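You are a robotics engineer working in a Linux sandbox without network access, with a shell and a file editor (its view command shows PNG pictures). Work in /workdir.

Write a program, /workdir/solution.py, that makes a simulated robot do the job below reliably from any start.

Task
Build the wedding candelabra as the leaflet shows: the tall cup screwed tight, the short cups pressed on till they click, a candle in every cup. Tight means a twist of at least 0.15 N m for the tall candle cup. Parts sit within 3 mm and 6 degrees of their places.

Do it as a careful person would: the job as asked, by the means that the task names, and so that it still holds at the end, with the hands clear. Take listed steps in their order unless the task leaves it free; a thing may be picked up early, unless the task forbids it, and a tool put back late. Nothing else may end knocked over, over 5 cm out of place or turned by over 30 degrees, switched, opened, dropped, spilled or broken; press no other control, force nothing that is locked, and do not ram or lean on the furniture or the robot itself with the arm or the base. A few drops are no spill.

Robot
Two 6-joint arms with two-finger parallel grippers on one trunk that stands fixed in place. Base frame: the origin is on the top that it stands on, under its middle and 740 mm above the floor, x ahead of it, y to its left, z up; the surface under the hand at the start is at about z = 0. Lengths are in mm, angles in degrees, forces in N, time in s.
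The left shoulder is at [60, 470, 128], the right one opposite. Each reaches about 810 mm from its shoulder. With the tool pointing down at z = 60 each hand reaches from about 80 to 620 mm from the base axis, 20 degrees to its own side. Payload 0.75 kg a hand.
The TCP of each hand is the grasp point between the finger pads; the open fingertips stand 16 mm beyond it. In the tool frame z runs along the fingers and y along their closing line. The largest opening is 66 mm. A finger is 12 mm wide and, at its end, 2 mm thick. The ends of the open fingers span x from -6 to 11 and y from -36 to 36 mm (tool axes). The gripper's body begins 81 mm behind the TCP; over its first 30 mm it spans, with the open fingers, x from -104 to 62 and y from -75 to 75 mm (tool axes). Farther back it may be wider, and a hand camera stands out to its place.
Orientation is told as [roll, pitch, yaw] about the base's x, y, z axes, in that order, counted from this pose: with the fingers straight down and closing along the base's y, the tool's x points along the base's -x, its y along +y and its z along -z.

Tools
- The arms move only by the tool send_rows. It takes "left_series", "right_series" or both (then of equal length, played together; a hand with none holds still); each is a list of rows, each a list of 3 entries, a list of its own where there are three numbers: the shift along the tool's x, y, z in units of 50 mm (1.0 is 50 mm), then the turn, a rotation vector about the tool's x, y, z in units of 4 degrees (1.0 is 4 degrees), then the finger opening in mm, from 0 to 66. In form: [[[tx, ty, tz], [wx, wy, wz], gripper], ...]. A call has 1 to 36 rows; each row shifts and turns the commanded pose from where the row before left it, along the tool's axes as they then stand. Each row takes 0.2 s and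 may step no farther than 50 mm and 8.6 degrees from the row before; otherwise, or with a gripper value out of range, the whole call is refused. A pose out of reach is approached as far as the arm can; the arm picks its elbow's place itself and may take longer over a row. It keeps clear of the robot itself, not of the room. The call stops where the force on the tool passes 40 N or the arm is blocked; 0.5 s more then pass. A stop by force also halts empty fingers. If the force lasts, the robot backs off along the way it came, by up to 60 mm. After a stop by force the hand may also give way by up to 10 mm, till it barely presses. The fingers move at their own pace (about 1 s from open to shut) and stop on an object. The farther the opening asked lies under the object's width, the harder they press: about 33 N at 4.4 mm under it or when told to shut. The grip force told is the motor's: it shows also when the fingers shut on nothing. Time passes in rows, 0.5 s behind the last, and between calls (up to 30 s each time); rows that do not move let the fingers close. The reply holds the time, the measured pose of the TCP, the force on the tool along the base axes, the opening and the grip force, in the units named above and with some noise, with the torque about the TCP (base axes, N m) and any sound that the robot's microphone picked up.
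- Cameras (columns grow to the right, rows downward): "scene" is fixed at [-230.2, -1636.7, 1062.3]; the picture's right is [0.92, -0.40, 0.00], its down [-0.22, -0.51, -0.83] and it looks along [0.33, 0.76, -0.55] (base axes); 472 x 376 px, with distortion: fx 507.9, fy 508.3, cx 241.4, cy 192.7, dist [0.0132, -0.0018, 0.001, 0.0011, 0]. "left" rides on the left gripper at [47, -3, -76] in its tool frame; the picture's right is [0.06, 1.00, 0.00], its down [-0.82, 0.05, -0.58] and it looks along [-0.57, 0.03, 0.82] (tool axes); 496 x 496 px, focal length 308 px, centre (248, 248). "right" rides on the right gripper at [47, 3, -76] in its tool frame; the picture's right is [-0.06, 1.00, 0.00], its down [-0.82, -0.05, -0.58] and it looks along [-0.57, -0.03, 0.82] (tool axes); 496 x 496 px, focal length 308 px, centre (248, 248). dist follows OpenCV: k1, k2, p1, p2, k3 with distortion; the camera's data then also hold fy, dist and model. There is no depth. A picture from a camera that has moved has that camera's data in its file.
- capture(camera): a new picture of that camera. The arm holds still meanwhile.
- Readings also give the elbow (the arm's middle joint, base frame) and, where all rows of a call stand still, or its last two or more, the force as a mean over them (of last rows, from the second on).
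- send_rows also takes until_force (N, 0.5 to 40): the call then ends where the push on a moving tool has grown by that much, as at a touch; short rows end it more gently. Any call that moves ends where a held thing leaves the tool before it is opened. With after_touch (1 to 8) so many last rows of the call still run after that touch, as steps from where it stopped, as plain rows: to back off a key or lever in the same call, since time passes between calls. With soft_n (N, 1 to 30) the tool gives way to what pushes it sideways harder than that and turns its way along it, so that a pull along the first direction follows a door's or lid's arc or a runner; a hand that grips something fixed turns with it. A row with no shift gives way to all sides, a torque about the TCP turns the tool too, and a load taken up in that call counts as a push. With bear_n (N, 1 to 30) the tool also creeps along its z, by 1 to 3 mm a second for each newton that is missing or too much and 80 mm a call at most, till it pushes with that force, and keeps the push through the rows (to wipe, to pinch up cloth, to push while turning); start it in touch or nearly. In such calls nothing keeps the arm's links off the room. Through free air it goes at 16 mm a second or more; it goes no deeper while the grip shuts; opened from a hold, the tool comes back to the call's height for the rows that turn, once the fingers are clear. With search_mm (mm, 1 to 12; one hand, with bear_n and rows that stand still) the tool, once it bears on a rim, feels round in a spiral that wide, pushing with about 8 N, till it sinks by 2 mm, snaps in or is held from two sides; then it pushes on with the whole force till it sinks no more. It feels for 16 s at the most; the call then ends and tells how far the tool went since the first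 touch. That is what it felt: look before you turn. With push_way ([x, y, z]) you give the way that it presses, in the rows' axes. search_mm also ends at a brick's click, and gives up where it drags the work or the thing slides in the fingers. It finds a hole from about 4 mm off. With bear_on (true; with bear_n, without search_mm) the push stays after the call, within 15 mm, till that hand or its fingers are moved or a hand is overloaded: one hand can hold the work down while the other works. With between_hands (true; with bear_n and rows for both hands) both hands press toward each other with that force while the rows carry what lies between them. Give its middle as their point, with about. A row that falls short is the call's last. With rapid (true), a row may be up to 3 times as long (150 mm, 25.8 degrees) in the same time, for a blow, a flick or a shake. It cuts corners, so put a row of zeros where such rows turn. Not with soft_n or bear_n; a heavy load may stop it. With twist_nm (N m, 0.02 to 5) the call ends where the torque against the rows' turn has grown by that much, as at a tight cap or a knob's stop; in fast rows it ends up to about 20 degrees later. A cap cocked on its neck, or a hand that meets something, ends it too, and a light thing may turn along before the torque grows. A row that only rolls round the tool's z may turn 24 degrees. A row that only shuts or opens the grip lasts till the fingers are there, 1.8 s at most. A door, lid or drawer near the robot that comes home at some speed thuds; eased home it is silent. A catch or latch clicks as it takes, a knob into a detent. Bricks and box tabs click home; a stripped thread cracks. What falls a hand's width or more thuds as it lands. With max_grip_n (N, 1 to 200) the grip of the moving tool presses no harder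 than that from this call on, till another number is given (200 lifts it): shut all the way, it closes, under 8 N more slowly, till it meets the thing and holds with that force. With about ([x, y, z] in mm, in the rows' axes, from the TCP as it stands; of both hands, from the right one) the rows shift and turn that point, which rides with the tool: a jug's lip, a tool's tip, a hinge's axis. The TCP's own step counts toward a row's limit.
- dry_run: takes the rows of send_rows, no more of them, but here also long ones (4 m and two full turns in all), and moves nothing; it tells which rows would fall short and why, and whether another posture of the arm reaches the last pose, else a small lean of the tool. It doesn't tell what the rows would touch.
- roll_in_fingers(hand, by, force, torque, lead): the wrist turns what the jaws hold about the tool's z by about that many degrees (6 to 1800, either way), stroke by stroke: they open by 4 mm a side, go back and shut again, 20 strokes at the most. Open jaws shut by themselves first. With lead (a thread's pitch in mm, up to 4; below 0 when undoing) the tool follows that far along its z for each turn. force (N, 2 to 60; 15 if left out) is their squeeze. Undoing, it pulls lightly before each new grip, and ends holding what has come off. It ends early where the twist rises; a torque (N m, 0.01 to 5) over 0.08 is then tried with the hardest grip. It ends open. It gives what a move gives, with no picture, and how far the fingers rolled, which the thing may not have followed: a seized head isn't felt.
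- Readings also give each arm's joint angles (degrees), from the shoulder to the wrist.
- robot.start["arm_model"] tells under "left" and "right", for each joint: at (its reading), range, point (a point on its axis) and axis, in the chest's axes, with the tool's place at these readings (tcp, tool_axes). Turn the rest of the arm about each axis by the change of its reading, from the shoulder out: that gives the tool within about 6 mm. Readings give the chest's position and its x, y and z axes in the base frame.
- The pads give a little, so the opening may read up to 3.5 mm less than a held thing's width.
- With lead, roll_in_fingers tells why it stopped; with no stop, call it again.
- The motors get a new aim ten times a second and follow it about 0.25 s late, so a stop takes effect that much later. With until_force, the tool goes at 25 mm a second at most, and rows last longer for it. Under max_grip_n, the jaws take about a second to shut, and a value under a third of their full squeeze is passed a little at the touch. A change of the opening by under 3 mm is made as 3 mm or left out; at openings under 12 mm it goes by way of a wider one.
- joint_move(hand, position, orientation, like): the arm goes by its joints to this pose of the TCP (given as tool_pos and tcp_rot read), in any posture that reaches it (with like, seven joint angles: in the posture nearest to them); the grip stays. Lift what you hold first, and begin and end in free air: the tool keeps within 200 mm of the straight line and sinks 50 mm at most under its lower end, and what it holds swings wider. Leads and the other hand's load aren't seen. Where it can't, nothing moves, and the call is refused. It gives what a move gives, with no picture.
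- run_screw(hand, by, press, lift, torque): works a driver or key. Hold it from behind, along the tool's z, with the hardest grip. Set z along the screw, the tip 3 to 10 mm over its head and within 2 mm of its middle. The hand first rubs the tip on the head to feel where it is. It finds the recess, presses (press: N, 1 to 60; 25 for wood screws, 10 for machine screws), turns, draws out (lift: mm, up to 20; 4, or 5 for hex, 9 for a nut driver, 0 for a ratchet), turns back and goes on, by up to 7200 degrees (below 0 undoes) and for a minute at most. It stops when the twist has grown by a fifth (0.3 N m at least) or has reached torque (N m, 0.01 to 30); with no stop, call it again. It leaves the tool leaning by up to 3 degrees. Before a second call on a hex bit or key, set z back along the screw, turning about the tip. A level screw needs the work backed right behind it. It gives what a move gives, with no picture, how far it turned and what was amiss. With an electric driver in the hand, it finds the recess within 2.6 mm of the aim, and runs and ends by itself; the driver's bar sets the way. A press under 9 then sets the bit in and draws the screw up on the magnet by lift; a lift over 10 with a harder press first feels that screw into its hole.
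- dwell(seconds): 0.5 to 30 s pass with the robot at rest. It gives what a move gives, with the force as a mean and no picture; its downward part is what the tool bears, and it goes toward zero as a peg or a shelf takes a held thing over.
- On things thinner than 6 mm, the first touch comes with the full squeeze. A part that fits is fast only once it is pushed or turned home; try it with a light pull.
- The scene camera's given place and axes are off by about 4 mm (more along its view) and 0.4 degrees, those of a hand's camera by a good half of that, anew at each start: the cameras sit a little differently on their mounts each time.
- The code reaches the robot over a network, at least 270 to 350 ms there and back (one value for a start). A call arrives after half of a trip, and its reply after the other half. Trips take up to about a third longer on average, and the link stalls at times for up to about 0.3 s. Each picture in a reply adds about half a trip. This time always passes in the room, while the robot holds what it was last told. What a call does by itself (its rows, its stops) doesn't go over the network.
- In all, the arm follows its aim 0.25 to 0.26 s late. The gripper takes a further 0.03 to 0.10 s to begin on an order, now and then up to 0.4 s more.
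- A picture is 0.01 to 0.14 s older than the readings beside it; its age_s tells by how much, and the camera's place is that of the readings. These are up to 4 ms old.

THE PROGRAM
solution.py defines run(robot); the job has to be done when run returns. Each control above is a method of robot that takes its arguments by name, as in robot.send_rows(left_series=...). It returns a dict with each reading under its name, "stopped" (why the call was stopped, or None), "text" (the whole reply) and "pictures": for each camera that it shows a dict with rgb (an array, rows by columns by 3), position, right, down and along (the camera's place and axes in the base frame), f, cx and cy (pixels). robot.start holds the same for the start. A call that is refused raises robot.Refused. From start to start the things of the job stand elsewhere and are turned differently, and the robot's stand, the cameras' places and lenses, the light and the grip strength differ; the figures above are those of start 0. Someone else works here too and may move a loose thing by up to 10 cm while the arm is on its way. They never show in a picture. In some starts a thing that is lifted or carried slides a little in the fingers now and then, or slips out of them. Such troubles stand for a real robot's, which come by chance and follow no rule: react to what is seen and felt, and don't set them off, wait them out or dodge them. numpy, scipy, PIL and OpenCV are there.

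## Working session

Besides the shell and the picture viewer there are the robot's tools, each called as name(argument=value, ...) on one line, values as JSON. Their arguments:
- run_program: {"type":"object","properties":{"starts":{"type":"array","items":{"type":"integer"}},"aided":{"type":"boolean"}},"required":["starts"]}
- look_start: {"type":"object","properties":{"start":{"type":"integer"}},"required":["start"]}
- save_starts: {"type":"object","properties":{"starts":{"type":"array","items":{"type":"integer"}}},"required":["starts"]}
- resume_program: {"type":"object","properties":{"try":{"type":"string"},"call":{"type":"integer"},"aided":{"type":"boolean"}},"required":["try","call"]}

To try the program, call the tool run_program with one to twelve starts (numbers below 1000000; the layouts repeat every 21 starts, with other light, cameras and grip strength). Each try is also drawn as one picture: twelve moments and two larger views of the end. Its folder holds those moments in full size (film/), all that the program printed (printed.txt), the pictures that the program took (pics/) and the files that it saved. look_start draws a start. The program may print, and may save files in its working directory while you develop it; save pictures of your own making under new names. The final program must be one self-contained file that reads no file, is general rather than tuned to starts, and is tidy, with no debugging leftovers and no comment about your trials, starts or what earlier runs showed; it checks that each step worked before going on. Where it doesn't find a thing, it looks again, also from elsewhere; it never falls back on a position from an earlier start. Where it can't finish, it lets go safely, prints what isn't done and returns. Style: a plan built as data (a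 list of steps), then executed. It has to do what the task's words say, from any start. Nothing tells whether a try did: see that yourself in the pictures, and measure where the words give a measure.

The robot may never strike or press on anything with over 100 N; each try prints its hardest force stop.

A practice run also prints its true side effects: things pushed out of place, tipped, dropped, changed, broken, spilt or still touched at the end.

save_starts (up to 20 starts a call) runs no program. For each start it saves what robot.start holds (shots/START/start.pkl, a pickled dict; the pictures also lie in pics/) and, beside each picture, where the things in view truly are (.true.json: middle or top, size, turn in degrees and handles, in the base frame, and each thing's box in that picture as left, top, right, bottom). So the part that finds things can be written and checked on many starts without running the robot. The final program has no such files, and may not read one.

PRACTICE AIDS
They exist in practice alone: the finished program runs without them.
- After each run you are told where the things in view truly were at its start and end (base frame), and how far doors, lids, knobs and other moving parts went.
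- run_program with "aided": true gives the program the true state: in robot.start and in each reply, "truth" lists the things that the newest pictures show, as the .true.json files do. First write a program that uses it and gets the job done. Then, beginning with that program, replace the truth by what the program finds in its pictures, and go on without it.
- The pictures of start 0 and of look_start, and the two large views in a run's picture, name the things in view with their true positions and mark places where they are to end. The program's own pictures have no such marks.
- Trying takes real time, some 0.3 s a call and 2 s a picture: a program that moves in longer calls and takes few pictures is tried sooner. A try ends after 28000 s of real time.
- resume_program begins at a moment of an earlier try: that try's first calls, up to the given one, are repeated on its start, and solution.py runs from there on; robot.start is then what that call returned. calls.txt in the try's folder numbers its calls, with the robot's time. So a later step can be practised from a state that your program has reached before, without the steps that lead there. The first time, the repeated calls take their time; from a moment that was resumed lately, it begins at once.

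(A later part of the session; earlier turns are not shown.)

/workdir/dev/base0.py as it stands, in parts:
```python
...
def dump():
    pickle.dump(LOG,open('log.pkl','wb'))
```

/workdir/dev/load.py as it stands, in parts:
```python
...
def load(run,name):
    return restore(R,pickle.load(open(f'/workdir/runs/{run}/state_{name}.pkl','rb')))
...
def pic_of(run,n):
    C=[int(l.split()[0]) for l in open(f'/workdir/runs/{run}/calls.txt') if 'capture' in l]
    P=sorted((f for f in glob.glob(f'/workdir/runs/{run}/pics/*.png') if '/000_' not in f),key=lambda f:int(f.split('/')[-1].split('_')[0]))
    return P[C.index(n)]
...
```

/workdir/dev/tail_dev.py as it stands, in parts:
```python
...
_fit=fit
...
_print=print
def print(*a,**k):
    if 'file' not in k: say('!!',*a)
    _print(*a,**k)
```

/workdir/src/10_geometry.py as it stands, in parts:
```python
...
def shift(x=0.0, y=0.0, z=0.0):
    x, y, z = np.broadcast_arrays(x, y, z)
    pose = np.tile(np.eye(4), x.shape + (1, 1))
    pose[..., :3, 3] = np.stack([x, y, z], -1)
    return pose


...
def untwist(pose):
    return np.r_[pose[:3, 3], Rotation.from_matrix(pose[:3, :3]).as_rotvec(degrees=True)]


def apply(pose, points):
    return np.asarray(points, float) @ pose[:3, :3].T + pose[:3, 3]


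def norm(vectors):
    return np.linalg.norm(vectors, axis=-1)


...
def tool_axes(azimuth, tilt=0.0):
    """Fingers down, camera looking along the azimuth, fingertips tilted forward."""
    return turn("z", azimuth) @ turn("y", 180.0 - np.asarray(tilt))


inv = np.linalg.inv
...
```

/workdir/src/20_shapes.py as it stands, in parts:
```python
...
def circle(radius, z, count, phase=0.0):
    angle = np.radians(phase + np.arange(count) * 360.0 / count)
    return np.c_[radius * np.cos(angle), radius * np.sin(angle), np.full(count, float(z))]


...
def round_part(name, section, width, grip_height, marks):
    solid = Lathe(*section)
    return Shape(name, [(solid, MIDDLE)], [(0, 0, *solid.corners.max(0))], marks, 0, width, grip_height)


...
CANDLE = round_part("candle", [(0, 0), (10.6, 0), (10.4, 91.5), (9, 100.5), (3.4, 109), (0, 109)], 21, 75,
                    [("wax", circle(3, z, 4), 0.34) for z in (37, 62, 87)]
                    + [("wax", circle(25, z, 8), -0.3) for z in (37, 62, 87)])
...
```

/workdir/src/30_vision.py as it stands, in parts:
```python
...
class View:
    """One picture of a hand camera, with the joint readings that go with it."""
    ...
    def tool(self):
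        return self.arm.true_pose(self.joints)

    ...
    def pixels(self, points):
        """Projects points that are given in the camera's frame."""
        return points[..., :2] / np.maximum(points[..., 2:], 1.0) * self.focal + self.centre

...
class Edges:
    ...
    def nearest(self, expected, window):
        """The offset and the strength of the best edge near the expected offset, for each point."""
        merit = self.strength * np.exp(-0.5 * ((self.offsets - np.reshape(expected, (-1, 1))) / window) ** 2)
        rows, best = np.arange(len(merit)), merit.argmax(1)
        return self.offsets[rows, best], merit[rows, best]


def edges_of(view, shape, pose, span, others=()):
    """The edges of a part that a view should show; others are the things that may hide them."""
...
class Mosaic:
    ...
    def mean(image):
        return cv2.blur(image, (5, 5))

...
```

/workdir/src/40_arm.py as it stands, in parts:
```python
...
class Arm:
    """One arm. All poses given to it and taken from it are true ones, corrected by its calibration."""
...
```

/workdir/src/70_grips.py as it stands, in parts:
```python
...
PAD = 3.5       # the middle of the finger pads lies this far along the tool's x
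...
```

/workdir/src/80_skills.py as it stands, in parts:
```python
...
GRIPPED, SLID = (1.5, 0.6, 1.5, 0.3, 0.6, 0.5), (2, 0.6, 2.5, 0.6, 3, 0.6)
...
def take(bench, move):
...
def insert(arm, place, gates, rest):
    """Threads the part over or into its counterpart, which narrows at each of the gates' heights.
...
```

View /workdir/view/strip.png

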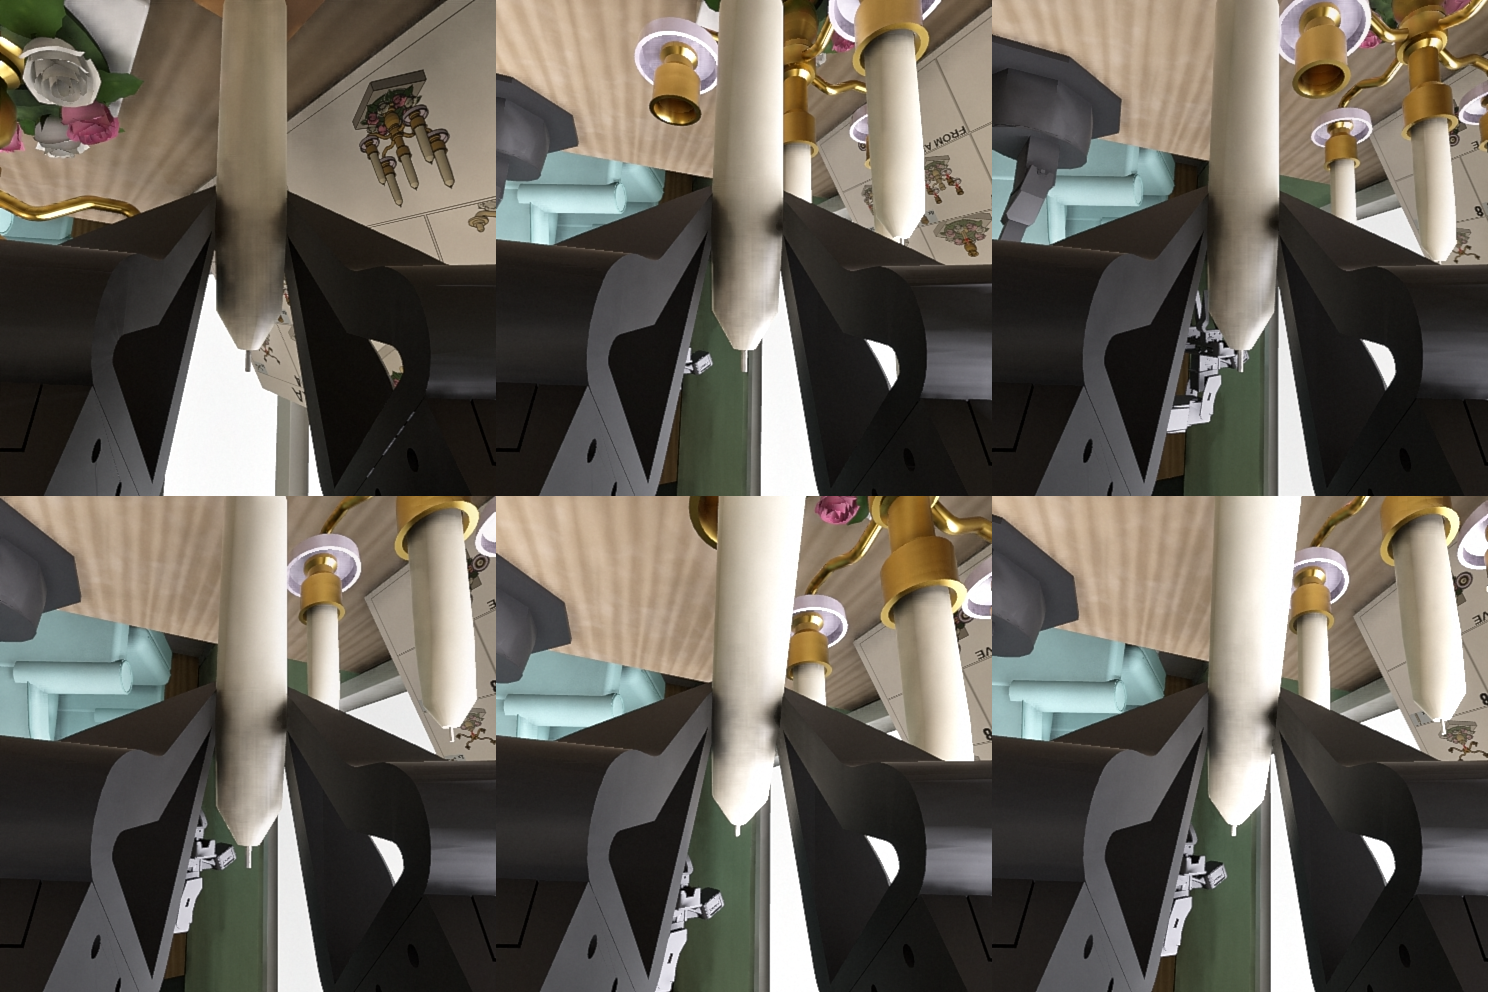

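```bash
cd /workdir && cat > dev/heldc.py <<'EOF'
import sys,glob,re
what=sys.argv[1]
for n in sys.argv[2:]:
  for d in sorted(glob.glob(f'/workdir/runs/{n}_start*')):
    L=open(d+'/log.txt').read().split('\n');acc=[];take=None
    for i,l in enumerate(L):
        if l.startswith('>> take'): acc=[];take=l
        m=re.match(r'#(\d+) held (.*) moved \[(.*)\] (SLID)? ?q (\S+) (\S+)',l)
        if m and m[2]==what: acc.append((int(m[1]),[float(x) for x in m[3].split()],float(m[5]),float(m[6])))
        if l.startswith('>> insert '+what):
            k=0
            for x in L[i+1:]:
                if x.startswith(('>>','!!')): break
                k+=x.startswith('#')
            tilt=float(re.findall(r'\[(.*?)\]',take)[1].split()[4]);held=[float(x) for x in re.findall(r'\[(.*?)\]',l)[1].split()]
            riv=[(c,v[0],v[2],v[4],a,b) for c,v,a,b in acc if b>a+.08]
            if riv or k>30 or abs(held[4]-tilt)>2: print(d[-11:],take.split()[3 if what.count(' ')==0 else 4],'tilt',tilt,'held',held[4],'calls',k,x[:40] if x.startswith('!!') else '',riv)
            acc=[]
EOF
python3 dev/heldc.py candle 029 034 035
```

```text
029_start10 left tilt 45.0 held 40.7 calls 21  []
029_start11 left tilt 45.0 held 41.0 calls 26  []
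029_start12 right tilt 22.0 held 18.9 calls 19  []
029_start16 right tilt 45.0 held 42.8 calls 18  []
029_start16 right tilt 38.0 held 35.0 calls 21  []
029_start17 right tilt 30.0 held 26.6 calls 15  []
029_start17 right tilt 38.0 held 33.9 calls 20  []
029_start17 left tilt 45.0 held 42.8 calls 25  []
029_start18 right tilt 15.0 held 12.7 calls 20  []
029_start22 right tilt 30.0 held 27.8 calls 27  []
029_start22 left tilt 45.0 held 38.9 calls 25  []
029_start23 right tilt 22.0 held 16.5 calls 19  []
029_start23 right tilt 38.0 held 34.2 calls 22  []
029_start24 right tilt 15.0 held 12.9 calls 24  []
029_start24 right tilt 45.0 held 42.4 calls 20  []
/029_start8 right tilt 15.0 held 11.9 calls 17  []
/029_start8 right tilt 30.0 held 26.1 calls 17  []
/029_start8 right tilt 45.0 held 42.8 calls 24  []
034_start35 right tilt 30.0 held 27.1 calls 24  []
034_start36 right tilt 30.0 held 27.5 calls 14  [(1054, 0.5, -0.4, -2.1, 0.76, 0.95)]
034_start36 right tilt 45.0 held 42.1 calls 19  [(1095, 0.3, 0.7, -3.0, 0.82, 0.92)]
034_start37 right tilt 45.0 held 40.8 calls 18  [(966, 0.7, -0.1, -3.7, 0.69, 0.82)]
034_start37 right tilt 30.0 held 27.2 calls 20  []
034_start38 right tilt 30.0 held 27.5 calls 26  [(997, 2.9, -1.2, -2.6, 0.79, 0.88)]
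034_start38 left tilt 45.0 held 40.6 calls 19  [(1224, 5.6, 2.6, -4.1, 0.71, 0.83)]
034_start39 right tilt 30.0 held 27.6 calls 24  [(1081, 0.5, -1.0, -2.9, 0.68, 0.91)]
034_start40 right tilt 22.0 held 19.1 calls 14  []
034_start40 right tilt 22.0 held 19.4 calls 14  []
034_start40 right tilt 30.0 held 27.0 calls 13  [(1022, 0.6, -1.2, -2.5, 0.87, 0.96)]
034_start42 right tilt 30.0 held 27.5 calls 23  []
034_start42 right tilt 15.0 held 13.0 calls 16  [(1012, 0.6, 0.1, -1.6, 0.83, 0.92)]
034_start43 right tilt 30.0 held 27.7 calls 21  []
034_start43 right tilt 30.0 held 28.9 calls 17  [(1318, 0.8, -0.6, 0.1, 0.82, 0.9)]
034_start44 right tilt 22.0 held 19.7 calls 20  [(1037, 1.6, -1.3, -1.3, 0.78, 0.89)]
034_start44 left tilt 30.0 held 28.3 calls 21  [(1086, 0.4, -0.2, -0.5, 0.83, 0.91)]
034_start44 left tilt 45.0 held 40.3 calls 78 !! middle candle: the candle sticks 16 m [(1147, 1.2, -1.1, -2.9, 0.7, 0.79)]
034_start45 right tilt 22.0 held 19.4 calls 20  [(978, 2.3, -1.4, -2.1, 0.78, 0.87)]
034_start45 right tilt 38.0 held 31.8 calls 17  [(1024, 1.3, -0.9, -5.8, 0.68, 0.86)]
034_start45 right tilt 38.0 held 34.2 calls 19  [(1072, -0.4, 3.3, 0.4, 0.82, 0.93), (1074, 3.7, -3.3, -3.1, 0.78, 0.89)]
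034_start45 right tilt 45.0 held 43.4 calls 18  [(1122, 2.8, -1.2, -5.2, 0.66, 0.79), (1124, -1.5, 0.8, 3.8, 0.77, 0.87)]
034_start46 right tilt 30.0 held 25.2 calls 16  [(913, 5.5, 5.9, -3.8, 0.78, 0.87)]
034_start46 right tilt 30.0 held 26.6 calls 18  [(1093, 3.0, 0.1, -2.9, 0.85, 0.96)]
034_start46 left tilt 38.0 held 34.6 calls 25  [(1144, 0.8, -1.5, -3.1, 0.81, 0.91)]
034_start47 right tilt 22.0 held 19.8 calls 16  [(978, 1.7, -0.9, -1.6, 0.83, 0.95)]
034_start47 right tilt 30.0 held 27.8 calls 20  []
034_start47 left tilt 38.0 held 37.4 calls 36  []
035_start49 right tilt 22.0 held 19.6 calls 17  []
035_start49 right tilt 30.0 held 26.2 calls 21  [(963, 1.8, -1.2, -4.1, 0.76, 0.92)]
035_start49 right tilt 30.0 held 25.1 calls 15  [(1013, 1.1, -1.1, -5.4, 0.71, 0.93)]
035_start50 right tilt 30.0 held 27.4 calls 25  []
035_start51 right tilt 22.0 held 18.9 calls 16  [(966, 1.9, 0.1, -1.7, 0.81, 0.94)]
035_start52 right tilt 30.0 held 29.1 calls 20  [(991, -0.5, 0.2, 0.3, 0.76, 0.87)]
035_start52 right tilt 30.0 held 27.8 calls 21  [(1124, -0.4, -0.5, -1.8, 0.74, 0.94)]
035_start52 left tilt 45.0 held 41.2 calls 23  [(1264, 1.5, -1.1, -3.5, 0.82, 0.95)]
035_start53 right tilt 30.0 held 26.6 calls 20  [(1202, 3.2, -2.5, -2.8, 0.78, 0.88)]
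035_start53 left tilt 45.0 held 41.8 calls 26  []
035_start54 right tilt 22.0 held 19.9 calls 21  []
035_start54 right tilt 38.0 held 33.4 calls 16  [(1017, 1.0, -0.2, -4.2, 0.82, 0.95)]
035_start54 right tilt 45.0 held 38.7 calls 17  [(1063, 4.9, -0.0, -6.3, 0.79, 0.89)]
035_start55 right tilt 30.0 held 27.4 calls 22  []
035_start55 right tilt 30.0 held 27.2 calls 16  [(1180, -0.1, -0.2, -1.9, 0.82, 0.95)]
035_start55 left tilt 45.0 held 42.5 calls 19  [(1229, 1.3, -0.9, -2.3, 0.82, 0.94)]
035_start56 left tilt 38.0 held 35.1 calls 22  [(1063, 1.7, -0.4, -2.9, 0.69, 0.85)]
035_start56 left tilt 45.0 held 40.5 calls 22  [(1283, 1.9, -1.6, -4.2, 0.78, 0.9)]
035_start57 right tilt 30.0 held 26.9 calls 23  [(1117, 3.1, -1.6, -2.7, 0.73, 0.84), (1119, -2.1, 2.1, 1.8, 0.71, 0.92), (1121, 2.6, -2.3, -2.2, 0.75, 0.92)]
035_start57 left tilt 45.0 held 40.8 calls 101 !! near candle: the candle meets nothing [(1224, 1.2, -0.9, -2.0, 0.81, 0.93), (1226, 4.4, 3.3, -2.6, 0.72, 0.87)]
035_start57 left tilt 45.0 held 69.9 calls 32  [(1333, 1.2, -2.5, 10.0, 0.47, 0.6), (1335, 0.5, 2.7, 12.8, 0.55, 0.77), (1337, -5.0, 3.5, 6.3, 0.81, 0.93)]
035_start58 right tilt 30.0 held 27.0 calls 15  [(980, 3.8, 1.0, -2.3, 0.69, 0.81)]
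035_start58 right tilt 30.0 held 26.3 calls 15  [(1105, 2.7, -2.0, -2.5, 0.79, 0.91)]
035_start58 right tilt 30.0 held 26.8 calls 16  [(1182, 1.9, -1.6, -2.1, 0.81, 0.97)]
035_start59 right tilt 30.0 held 27.0 calls 16  [(1085, 0.2, 0.2, -1.8, 0.78, 0.93)]
035_start59 left tilt 45.0 held 41.0 calls 220 !! near candle: the candle does not go i [(1219, 1.8, -1.5, -3.9, 0.71, 0.86)]
035_start59 left tilt 45.0 held 49.8 calls 70 !! near candle: the candle sticks 10 mm  [(1443, 6.0, 6.6, 8.4, 0.68, 0.78)]
```

```bash
cd /workdir && sed -n 170,200p src/30_vision.py; sed -n 1,94p src/20_shapes.py
```

```text
                index = np.int32((trials @ slope.T + edges.span) * 2 + 0.5).clip(0, field.shape[1] - 1)
                merit += field[np.arange(len(slope)), index].sum(1)
            best = trials[merit.argmax()]
        slope = np.vstack(slopes)
        for window in (2.0, 1.5, 1.0, 0.8):
            offset, merit = np.hstack([edges.nearest(s @ best, window) for edges, s in zip(found, slopes)])
            weight = merit / (1 + (offset - slope @ best) ** 2)
            best = np.linalg.solve(slope.T @ (slope * weight[:, None]) + np.diag(spread ** -2.0),
                                   slope.T @ (weight * offset) - gone / spread ** 2)
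        pose, quality = pose @ motion(best), float(np.mean(merit > 0.25))
    return pose, quality


def fit_loose(thing, views, others=()):
    """Fits a part that stands or lies on the table."""
    shape = thing.shape
    if thing.lies:
        return fit(shape, thing.pose, views, (2, 4, 5, 7, 5, 0), others, pivot=shift(z=shape.height / 2))
    return fit(shape, thing.pose, views, (4, 4, 0, 0, 0, 3 * bool(shape.period)), others)


def best_of(fits):
    return max(fits, key=lambda result: result[1])


def nearest_views(views, shape, pose, most=6):
    ends = apply(pose, [[0, 0, 0], [0, 0, shape.height]])
    shown = [view for view in views if view.shows(view.project(ends)).all()]
    return sorted(shown, key=lambda view: norm(view.camera[:3, 3] - ends[0]))[:most]


# ---------------------------------------------------------------- the parts' shapes

def circle(radius, z, count, phase=0.0):
    angle = np.radians(phase + np.arange(count) * 360.0 / count)
    return np.c_[radius * np.cos(angle), radius * np.sin(angle), np.full(count, float(z))]


class Lathe:
    """A turned solid, given by the corners (radius, height) of its section, counter-clockwise."""

    def __init__(self, *corners):
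        self.corners = np.array(corners, float)
        self.steps = np.roll(self.corners, -1, 0) - self.corners
        self.normals = self.steps[:, ::-1] * [1, -1] / norm(self.steps)[:, None]
        section = np.zeros((520, 280), np.uint8)
        cv2.fillPoly(section, [np.int32(self.corners * 4)], 1)
        self.section = cv2.erode(section, np.ones((3, 3))) > 0

    def contains(self, points):
        row, column = np.int32(points[..., 2] * 4), np.int32(norm(points[..., :2]) * 4)
        return self.section[row.clip(0, 519), column.clip(0, 279)] & (row > 0)

    def edges(self, eye):
        """Points on the outlines and sharp rims seen from eye, and the edges' directions there."""
        points, ways = [], []
        for i, ((radius, z), step, normal) in enumerate(zip(self.corners, self.steps, self.normals)):
            if radius > 0:
                rim = circle(radius, z, int(np.clip(radius * 2.5, 12, 56)))
                sight = np.c_[rim[:, :2] @ eye[:2] / radius - radius, eye[2] - rim[:, 2]]
                before, after = sight @ self.normals[i - 1] > 0, sight @ normal > 0
                rim = rim[(before != after) | (before & (normal @ self.normals[i - 1] < 0.55))]
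                points.append(rim)
                ways.append(np.cross([0, 0, 1], rim) / radius)
            count = int(norm(step) / 2.5)
            if count and normal[0] > 0.3:
                r, h = (self.corners[i] + np.outer((np.arange(count) + 0.5) / count, step)).T
                cosine = (r - normal[1] * (eye[2] - h) / normal[0]) / max(norm(eye[:2]), 1e-6)
                r, h, cosine = (values[abs(cosine) < 1] for values in (r, h, cosine))
                for sign in (-1, 1):
                    angle = np.arctan2(eye[1], eye[0]) + sign * np.arccos(cosine)
                    outward = np.c_[np.cos(angle), np.sin(angle)]
                    points.append(np.c_[outward * r[:, None], h])
                    ways.append(np.c_[outward * step[0], np.full(len(h), step[1])] / norm(step))
        return np.vstack(points), np.vstack(ways)


class Block:
    """A square prism. Its edges are those of its top, and with upright=True its two outlines as well."""

    def __init__(self, half, bottom, top, count, upright=False):
        self.half, self.bottom, self.top, self.count, self.upright = half, bottom, top, count, upright

    def contains(self, points):
        z = points[..., 2]
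        return (abs(points[..., :2]).max(-1) < self.half - 0.3) & (z > self.bottom) & (z < self.top - 0.3)

    def edges(self, eye):
        points, ways = [], []
        along = np.linspace(-0.85, 0.85, self.count)
        for quarter in turn("z", np.arange(4) * 90.0):
            points.append(apply(quarter, [(self.half, self.half * s, self.top) for s in along]))
            ways.append(np.tile(quarter[:3, 1], (self.count, 1)))
            x, y, _ = apply(quarter.T, eye)
            if self.upright and (x > self.half) != (y > self.half):
                heights = np.arange(self.bottom + 4, self.top, 3.0)
                points.append(apply(quarter, [(self.half, self.half, z) for z in heights]))
                ways.append(np.tile([0, 0, 1.0], (len(heights), 1)))
        return np.vstack(points), np.vstack(ways)


@dataclass(eq=False)
class Shape:
    name: str
    solids: list            # (solid, its place in the part)
    bulk: list              # (x, y, radius, top): upright cylinders that enclose the part
    marks: list = ()        # (colour, points, weight): the colours by which it is spotted
    period: float = 0.0     # the turn after which it looks the same; 0 for a round part
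    width: float = 0.0      # where the fingers hold it
    grip_height: float = 0.0
    core: float = np.inf    # seen from close by, only the edges this near its axis are true to the model

    @property
    def height(self):
        return max(top for *_, top in self.bulk)

    def on_side(self, prop=0.0):
        """Its pose when it lies along x with its middle over the origin, its top end higher by prop."""
        lean = np.degrees(np.arccos(prop / self.height))
        return shift(z=(self.width + abs(prop)) / 2) @ turn("y", lean) @ shift(z=-self.height / 2)

    @property
    def toppled(self):
        """The shape by which it is spotted when it lies along x."""
        colour, radius, half = self.marks[0][0], self.width / 2, self.height / 2
```

```bash
cd /workdir && cat > dev/candles.py <<'EOF'
import sys,re
sys.path.insert(0,'/workdir/dev'); from load import *
from load import _print,_fit
def collect(nums,what='candle'):
  out=[]
  for n in nums:
    for d in sorted(glob.glob(f'/workdir/runs/{n}_start*')):
      run=d.split('/')[-1];L=open(d+'/log.txt').read().split('\n');raw=pickle.load(open(d+'/raw.pkl','rb'))[0];gaps={r[0]:r[5]['finger_gap'] for r in raw}
      b=load(run,'survey');take=None
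      for i,l in enumerate(L):
        if l.startswith('>> take'): take=l;k=0
        m=re.match(r'#(\d+) held (.*) moved',l)
        if m and m[2]==what:
            c=int(m[1]);tilt=float(re.findall(r'\[(.*?)\]',take)[1].split()[4]);side='left' if ' left ' in take else 'right'
            gap=gaps[max(g for g in gaps if g<c)]
            a=b.arms[side]
            out.append((run,c,k,side,tilt,gap,a.errors.copy(),a.camera_bias,pic_of(run,c)));k+=1
  return out
def mk(rec):
    run,c,k,side,tilt,gap,errors,bias,path=rec
    a=Arm.__new__(Arm);a.side=side;a.errors=errors;a.camera_bias=bias;a.reply={side+'_finger_gap':gap}
    p=json.load(open(path[:-4]+'.json'));p['rgb']=np.array(Image.open(path).convert('RGB'));p=dict(p,position=p.get('position',p.get('pos')))
    return View(a,p)
if __name__=='__main__':
    o=collect(['034','035']);pickle.dump(o,open('/workdir/dev/candles.pkl','wb'));_print(len(o))
EOF
python3 dev/candles.py && cat > dev/c2.py <<'EOF'
from candles import *
from load import _print,_fit
o=pickle.load(open('/workdir/dev/candles.pkl','rb'))
from collections import defaultdict
res=defaultdict(list);ims=[]
for rec in o:
    if rec[2]>2: continue
    v=mk(rec);tilt=rec[4]
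    if tilt not in(15,22,30,38,45): continue
    g=shift(z=75)@tool_axes(0,tilt)@shift(-PAD);pose=v.tool@inv(g)
    p,q=_fit(CANDLE,pose,[v],(1.5,.6,1.5,.3,.01,.5),pivot=inv(pose)@v.tool)
    e=edges_of(v,CANDLE,p,6);off,mer=e.nearest(0,2.5)
    P=e.points;cam=apply(e.to_camera,P);r=norm(P[:,:2])
    out=np.c_[P[:,:2]/np.maximum(r,1e-6)[:,None],0*r];out[P[:,2]<.1]=(0,0,-1);out[P[:,2]>108.9]=(0,0,1)
    s=((v.pixels(apply(e.to_camera,P+.1*out))-e.pixels)*e.normals).sum(1)/.1
    for z,o_,m,s_ in zip(P[:,2],off,mer,s):
        if m>.2 and abs(s_)>.8: res[tilt,-1 if z<.1 else 200 if z>108.9 else int(z//10*10) if z<90 else int(z//3*3)].append(o_/s_)
for t in(15,22,30,38,45):
    _print(t,' '.join('%d:%.2f'%(z,np.median(res[t,z])) for z in sorted(z for tt,z in res if tt==t) if len(res[t,z])>20))
EOF
cd dev && time python3 c2.py
```

```text
512
15 -1:-0.45 0:0.07 10:0.08 20:0.08 30:0.05 40:0.02 50:0.02 99:-0.15 102:-0.15 105:-0.02 200:-0.04
22 -1:-0.39 0:0.03 10:0.04 20:0.04 30:0.05 40:0.06 50:0.07 96:-0.16 99:-0.15 102:-0.13 105:-0.02 200:-0.04
30 -1:-0.21 0:0.01 10:0.02 20:0.03 30:0.05 40:0.06 50:0.09 60:0.06 90:-0.49 93:-0.40 96:-0.15 99:-0.08 102:-0.12 105:0.02 200:-0.00
38 -1:-0.38 0:-0.09 10:-0.04 20:-0.01 30:0.01 40:0.03 50:0.05 60:0.04 93:-0.19 96:-0.21 99:-0.10 102:-0.09 105:0.01 200:0.04
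45 0:-0.08 10:-0.05 20:-0.05 30:-0.02 40:0.01 50:0.04 60:0.02 93:-0.30 96:-0.22 99:-0.08 102:-0.11 105:-0.02 200:0.04
real	0m11.994s
user	0m11.423s
sys	0m0.406s
```

```bash
cd /workdir; grep -h "held.*SLID" runs/03[45]_start*/log.txt | grep -v candle | cut -c1-110 | head -60
```

```text
#196 held column moved [ 1.6 -0.1  4.0 -0.1 -3.0  0.0] SLID q 0.48 0.91
#1032 held short cup moved [ 0.5  0.0 -1.2  0.0 -4.1 -0.0] SLID q 0.67 0.92
#132 held rose ring moved [ 1.0 -1.1  4.0  1.4 -2.7 -0.4] SLID q 0.66 0.75
#114 held rose ring moved [ 3.5 -0.7  7.9 -0.1 -2.1 -0.2] SLID q 0.44 0.63
#458 held drip dish moved [ 0.3  0.4 -2.8  1.3 -4.0 -0.3] SLID q 0.57 0.76
#579 held drip dish moved [ 0.7 -0.0 -4.5 -0.1 -1.8  0.0] SLID q 0.53 0.72
#734 held drip dish moved [ 5.4 -0.6  3.3  0.4 16.4 -0.5] SLID q 0.12 0.43
#177 held rose ring moved [ 0.0  1.3  4.2 -1.1 -0.6  0.4] SLID q 0.65 0.86
#306 held short cup moved [ 1.7  0.0 11.7 -0.9  0.5  0.2] SLID q 0.27 0.91
#297 held short cup moved [ 1.2 -0.1  6.4  0.7 -0.5 -0.1] SLID q 0.43 0.85
#619 held drip dish moved [ 1.0 -0.4 -3.7 -2.2 -4.8  1.9] SLID q 0.38 0.64
```

```bash
cd /workdir/dev && cat > c3.py <<'EOF'
from candles import *
from load import _print,_fit
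o=pickle.load(open('/workdir/dev/candles.pkl','rb'))
ims=[]
for rec in [r for r in o if r[0]=='035_start57' and r[1] in(1220,1224,1226)]+[r for r in o if r[4]==30 and r[2]==1][:1]:
    v=mk(rec);tilt=rec[4]
    g=shift(z=75)@tool_axes(0,tilt)@shift(-PAD);pose=v.tool@inv(g)
    p,q=_fit(CANDLE,pose,[v],(1.5,.6,1.5,.3,.01,.5),pivot=inv(pose)@v.tool)
    im=cv2.resize(v.image,None,fx=3,fy=3,interpolation=cv2.INTER_CUBIC)
    e=edges_of(v,CANDLE,p,6);off,mer=e.nearest(0,.8)
    for (x,y),m in zip((e.pixels+.5)*3-.5,mer): cv2.circle(im,(int(x+.5),int(y+.5)),1,(0,255,0) if m>.25 else (255,0,0),-1)
    ims.append(im[:1170,560:940]);_print(q,len(mer))
cv2.imwrite('/workdir/view/c.png',np.hstack(ims)[...,::-1])
EOF
python3 c3.py
```

```text
0.8787878787878788 66
0.8805970149253731 67
0.7575757575757576 66
0.9487179487179487 79
```

View /workdir/view/c.png

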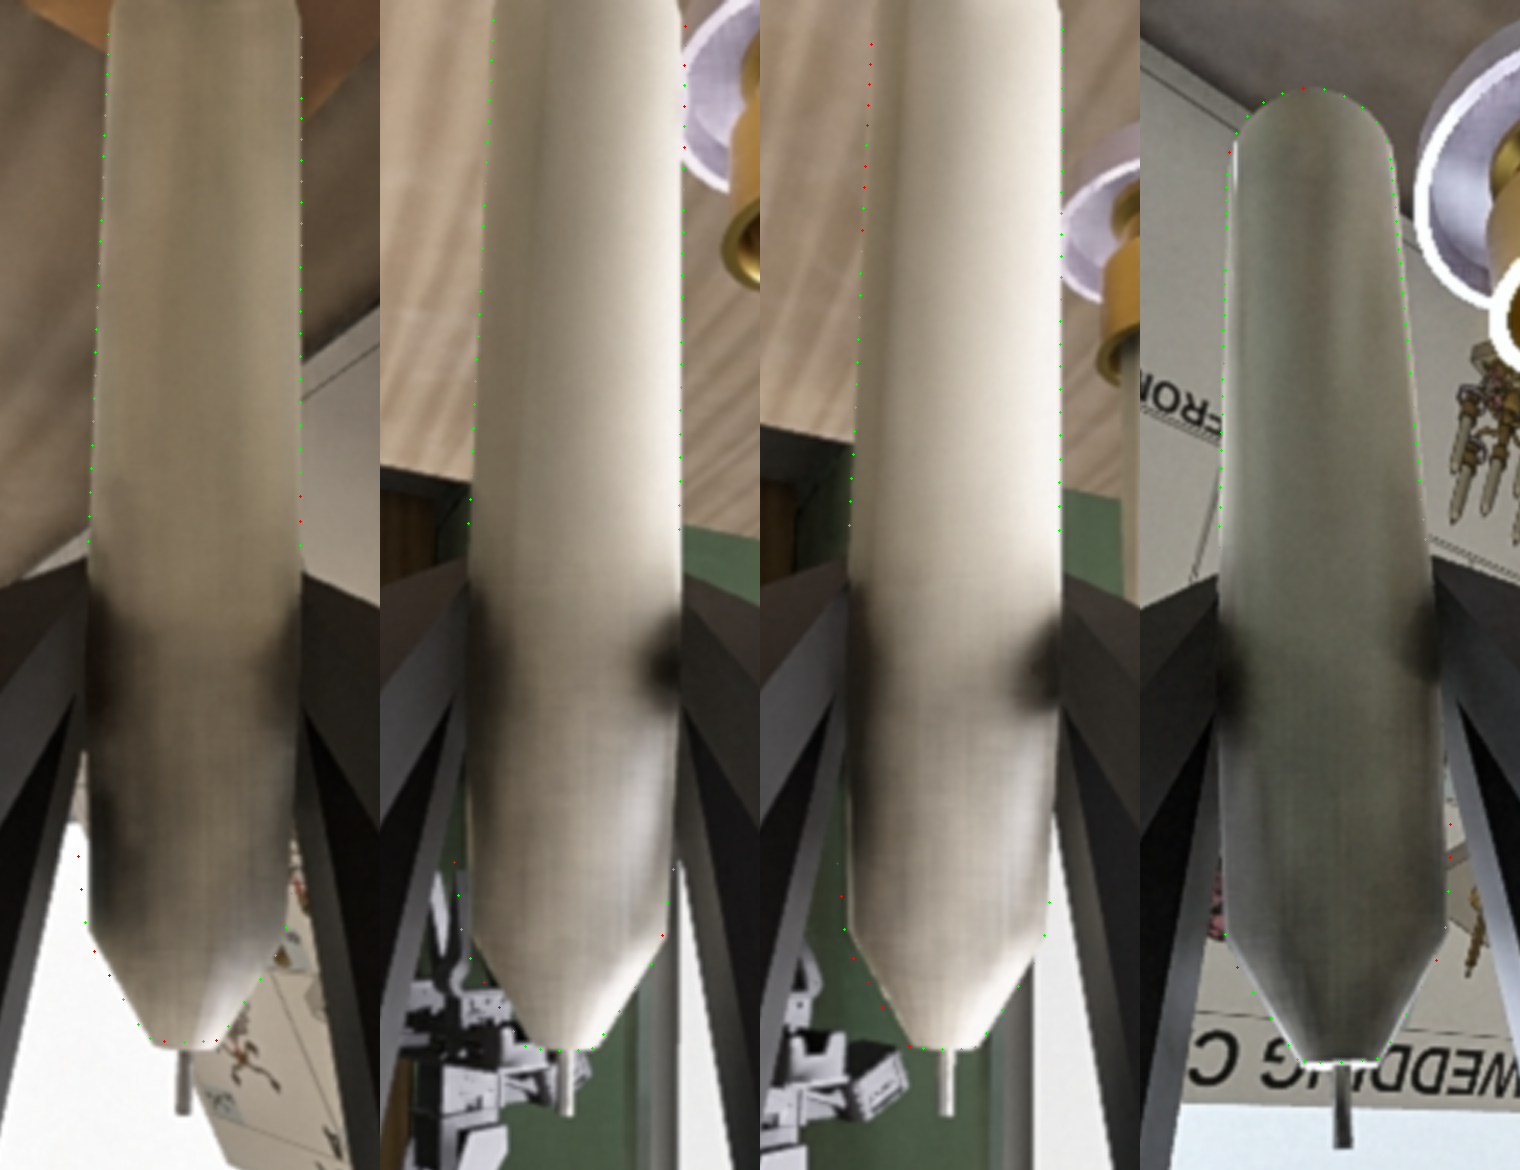

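```bash
cd /workdir/dev && cat > c2.py <<'EOF'
from candles import *
from load import _print,_fit
o=pickle.load(open('/workdir/dev/candles.pkl','rb'))
from collections import defaultdict
V=[(rec,mk(rec)) for rec in o if rec[2]<3 and rec[4] in(15,22,30,38,45)]
def test(sec):
  C=round_part('candle',sec,21,75,[]);res=defaultdict(list);Q=[];T=defaultdict(list)
  for rec,v in V:
    tilt=rec[4]
    g=shift(z=75)@tool_axes(0,tilt)@shift(-PAD);pose=v.tool@inv(g)
    p,q=_fit(C,pose,[v],(1.5,.6,1.5,.3,.01,.5),pivot=inv(pose)@v.tool);Q.append(q)
    p2,q2=_fit(C,p,[v],SLID,pivot=inv(p)@v.tool);T[tilt].append(np.r_[untwist(inv(v.tool)@p2@inv(p)@v.tool)[4],q2-q,(inv(pose)@p)[:3,3],(inv(pose)@p2)[:3,3]])
    e=edges_of(v,C,p,6);off,mer=e.nearest(0,2.5)
    P=e.points;r=norm(P[:,:2])
    out=np.c_[P[:,:2]/np.maximum(r,1e-6)[:,None],0*r];out[P[:,2]<.1]=(0,0,-1);top=C.height-.1;out[P[:,2]>top]=(0,0,1)
    s=((v.pixels(apply(e.to_camera,P+.1*out))-e.pixels)*e.normals).sum(1)/.1
    for z,o_,m,s_ in zip(P[:,2],off,mer,s):
        if m>.2 and abs(s_)>.8: res[tilt,-1 if z<.1 else 200 if z>top else int(z//3*3) if z<9 or z>=90 else int(z//10*10+9)].append(o_/s_)
  _print(sec,'Q %.3f'%np.mean(Q))
  for t in(15,22,30,38,45):
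    _print(t,' '.join('%d:%.2f'%(z,np.median(res[t,z])) for z in sorted(z for tt,z in res if tt==t) if len(res[t,z])>20))
    _print('     turn,dq*10,fixed xyz,free xyz',np.median(T[t],0)*[1,10,1,1,1,1,1,1],np.std(T[t],0)*[1,10,1,1,1,1,1,1])
for sec in eval(sys.argv[1]): test(sec)
EOF
python3 c2.py "[[(0, 0), (10.6, 0), (10.4, 91.5), (9, 100.5), (3.4, 109), (0, 109)],[(0,0),(9.7,0),(10.55,2.5),(10.55,77),(8.9,100.3),(3.4,108.8),(0,108.8)]]"
```

```text
[(0, 0), (10.6, 0), (10.4, 91.5), (9, 100.5), (3.4, 109), (0, 109)] Q 0.823
15 -1:-0.45 0:0.08 3:0.07 6:0.06 19:0.08 29:0.08 39:0.05 49:0.02 59:0.02 99:-0.15 102:-0.15 105:-0.02 200:-0.04
     turn,dq*10,fixed xyz,free xyz [-1.2  0.5  1.0  0.4  0.3  1.0  0.5  0.4] [1.0 0.5 1.8 0.6 1.1 2.0 0.7 1.6]
22 -1:-0.39 0:0.00 3:0.01 6:0.05 19:0.04 29:0.04 39:0.05 49:0.06 59:0.07 96:-0.16 99:-0.15 102:-0.13 105:-0.02 200:-0.04
     turn,dq*10,fixed xyz,free xyz [-2.0  0.8  0.8 -0.3 -0.4  2.0 -0.4  0.1] [0.7 0.5 1.1 0.6 1.0 1.0 0.7 1.4]
30 -1:-0.21 0:-0.02 3:0.02 6:0.02 19:0.02 29:0.03 39:0.05 49:0.06 59:0.09 69:0.06 90:-0.49 93:-0.40 96:-0.15 99:-0.08 102:-0.12 105:0.02 200:-0.00
     turn,dq*10,fixed xyz,free xyz [-1.6  0.5  1.1 -0.0  0.0  1.9  0.0  0.0] [0.9 0.6 1.0 0.8 1.1 1.0 0.9 1.4]
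38 -1:-0.38 0:-0.18 3:-0.07 6:-0.05 19:-0.04 29:-0.01 39:0.01 49:0.03 59:0.05 69:0.04 93:-0.19 96:-0.21 99:-0.10 102:-0.09 105:0.01 200:0.04
     turn,dq*10,fixed xyz,free xyz [-1.0  0.3  0.3  0.4  0.5  0.9  0.4  0.5] [1.2 0.4 0.9 0.9 1.2 1.6 1.0 1.5]
45 0:-0.35 3:-0.15 6:-0.04 19:-0.05 29:-0.05 39:-0.02 49:0.01 59:0.04 69:0.02 93:-0.30 96:-0.22 99:-0.08 102:-0.11 105:-0.02 200:0.04
     turn,dq*10,fixed xyz,free xyz [-0.8  0.3  0.8 -0.3  0.2  1.8 -0.4  0.3] [0.9 0.7 0.8 1.0 1.2 1.1 1.3 2.0]
[(0, 0), (9.7, 0), (10.55, 2.5), (10.55, 77), (8.9, 100.3), (3.4, 108.8), (0, 108.8)] Q 0.834
15 -1:-0.17 0:0.03 3:0.01 6:0.00 19:0.02 29:0.03 39:0.01 49:-0.02 59:-0.03 96:-0.06 99:-0.13 102:-0.10 105:-0.04 200:0.02
     turn,dq*10,fixed xyz,free xyz [0.5 0.3 0.2 0.3 0.7 0.1 0.5 0.4] [0.7 0.3 1.4 0.6 1.0 1.8 0.7 1.5]
22 -1:-0.35 0:0.02 3:-0.02 6:0.01 19:0.01 29:0.02 39:0.02 49:0.03 59:0.02 69:-0.00 93:0.07 96:0.10 99:-0.15 102:-0.28 105:-0.20 200:-0.00
     turn,dq*10,fixed xyz,free xyz [-0.2  0.1  0.7 -0.3  0.0  0.8 -0.4  0.1] [0.6 0.6 1.0 0.6 1.0 0.9 0.7 1.4]
30 -1:-0.19 0:0.04 3:0.02 6:0.02 19:0.01 29:0.01 39:0.01 49:0.02 59:0.02 69:0.01 89:-0.12 90:-0.06 93:0.02 96:0.11 99:-0.10 102:-0.17 105:-0.09 200:0.02
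     turn,dq*10,fixed xyz,free xyz [-0.3  0.1  0.4  0.1  0.5  0.5  0.1  0.5] [0.7 0.4 0.9 0.7 1.2 1.0 0.8 1.6]
38 -1:-0.18 0:-0.06 3:0.01 6:-0.01 19:-0.00 29:0.01 39:0.02 49:0.02 59:0.01 69:-0.01 89:-0.13 90:0.01 93:0.09 96:0.10 99:-0.08 102:-0.14 105:-0.08 200:0.03
     turn,dq*10,fixed xyz,free xyz [-0.5  0.0  0.5  0.4  0.9  0.7  0.4  0.8] [0.7 0.5 1.0 0.9 1.3 1.1 1.0 1.5]
45 0:-0.11 3:-0.10 6:-0.01 19:-0.02 29:-0.03 39:-0.02 49:-0.01 59:0.00 69:0.00 89:-0.05 90:-0.01 93:0.01 96:0.05 99:-0.06 102:-0.12 105:-0.05 200:0.06
     turn,dq*10,fixed xyz,free xyz [-0.5  0.2  1.1 -0.3  0.6  1.7 -0.3  0.7] [1.0 0.8 0.8 1.1 1.2 1.1 1.3 2.1]
```

```bash
cd /workdir/dev && python3 c2.py "[[(0,0),(9.4,0),(10.56,2.5),(10.56,76),(9.0,99.2),(3.35,108.8),(0,108.8)],[(0,0),(9.5,0),(10.55,2.5),(10.55,76),(8.9,99.8),(3.3,109),(0,109)]]"
```

```text
[(0, 0), (9.4, 0), (10.56, 2.5), (10.56, 76), (9.0, 99.2), (3.35, 108.8), (0, 108.8)] Q 0.874
15 0:0.03 3:-0.02 6:-0.02 19:0.00 29:0.02 39:-0.00 49:-0.02 59:-0.09 96:-0.01 99:0.02 102:-0.05 105:-0.10 200:0.03
     turn,dq*10,fixed xyz,free xyz [ 0.5  0.4  0.0  0.4  0.6 -0.1  0.5  0.4] [0.4 0.4 1.5 0.6 1.1 1.7 0.7 1.3]
22 0:-0.03 3:-0.02 6:0.00 19:0.00 29:0.01 39:0.02 49:0.02 59:0.02 90:0.03 93:0.09 96:0.12 99:-0.05 102:-0.09 105:-0.16 200:0.01
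     turn,dq*10,fixed xyz,free xyz [ 0.0  0.1  0.7 -0.3  0.3  0.7 -0.3  0.7] [0.5 0.4 0.9 0.7 1.2 0.9 0.7 1.4]
30 -1:-0.00 0:0.01 3:-0.01 6:-0.00 19:-0.01 29:-0.01 39:-0.01 49:-0.00 59:-0.01 69:-0.01 89:-0.11 90:-0.02 93:0.04 96:0.10 99:-0.02 102:-0.07 105:-0.14 200:0.02
     turn,dq*10,fixed xyz,free xyz [0.1 0.1 0.3 0.1 0.7 0.2 0.1 0.7] [0.6 0.4 0.9 0.8 1.2 1.0 0.8 1.4]
38 -1:-0.07 0:-0.03 3:-0.01 6:-0.01 19:-0.01 29:0.00 39:0.02 49:0.02 59:0.01 69:-0.00 90:0.02 93:0.09 96:0.10 99:-0.01 102:-0.04 105:-0.10 200:0.03
     turn,dq*10,fixed xyz,free xyz [0.0 0.0 0.5 0.4 1.1 0.5 0.5 1.1] [0.7 0.6 0.9 0.9 1.3 1.1 1.0 1.5]
45 0:-0.12 3:-0.09 6:-0.02 19:-0.03 29:-0.04 39:-0.02 49:-0.01 59:0.01 69:-0.01 89:-0.00 90:-0.03 93:0.07 96:0.09 99:0.02 102:-0.01 105:-0.09 200:0.03
     turn,dq*10,fixed xyz,free xyz [-0.5  0.2  1.0 -0.3  0.8  1.7 -0.4  1.0] [0.9 0.8 0.8 1.1 1.2 1.1 1.3 2.2]
[(0, 0), (9.5, 0), (10.55, 2.5), (10.55, 76), (8.9, 99.8), (3.3, 109), (0, 109)] Q 0.866
15 0:0.02 3:-0.00 6:-0.01 19:0.01 29:0.03 39:0.01 49:-0.02 59:-0.07 93:-0.10 96:0.07 99:-0.03 102:-0.09 105:-0.07 200:0.02
     turn,dq*10,fixed xyz,free xyz [ 0.4  0.3  0.2  0.4  0.5 -0.1  0.5  0.3] [0.6 0.4 1.5 0.6 0.9 1.8 0.7 1.4]
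22 -1:-0.26 0:-0.02 3:-0.02 6:0.01 19:0.01 29:0.01 39:0.02 49:0.03 59:0.02 93:0.11 96:0.21 99:-0.19 102:-0.17 105:-0.13 200:0.00
     turn,dq*10,fixed xyz,free xyz [-0.1  0.1  0.6 -0.3  0.2  0.8 -0.3  0.5] [0.5 0.5 1.0 0.7 1.1 0.9 0.7 1.3]
30 -1:-0.12 0:0.01 3:0.01 6:0.01 19:0.00 29:0.00 39:0.00 49:0.01 59:0.00 69:0.01 89:-0.08 90:-0.03 93:0.08 96:0.14 99:-0.10 102:-0.11 105:-0.12 200:0.02
     turn,dq*10,fixed xyz,free xyz [-0.0  0.1  0.3  0.1  0.5  0.4  0.1  0.5] [0.6 0.4 0.9 0.8 1.2 1.0 0.8 1.4]
38 -1:-0.17 0:-0.03 3:-0.01 6:-0.00 19:-0.00 29:0.01 39:0.02 49:0.02 59:0.01 69:-0.00 90:-0.00 93:0.10 96:0.15 99:-0.10 102:-0.06 105:-0.11 200:0.03
     turn,dq*10,fixed xyz,free xyz [-0.2  0.1  0.4  0.4  0.9  0.7  0.4  0.9] [0.7 0.5 1.0 0.9 1.1 1.1 1.0 1.5]
45 0:-0.11 3:-0.09 6:-0.01 19:-0.03 29:-0.04 39:-0.02 49:-0.01 59:0.00 69:-0.03 89:-0.01 90:-0.03 93:0.04 96:0.11 99:-0.04 102:-0.06 105:-0.09 200:0.03
     turn,dq*10,fixed xyz,free xyz [-0.5  0.3  0.9 -0.3  0.6  1.7 -0.4  0.7] [0.9 0.9 0.8 1.1 1.2 1.1 1.3 2.0]
```

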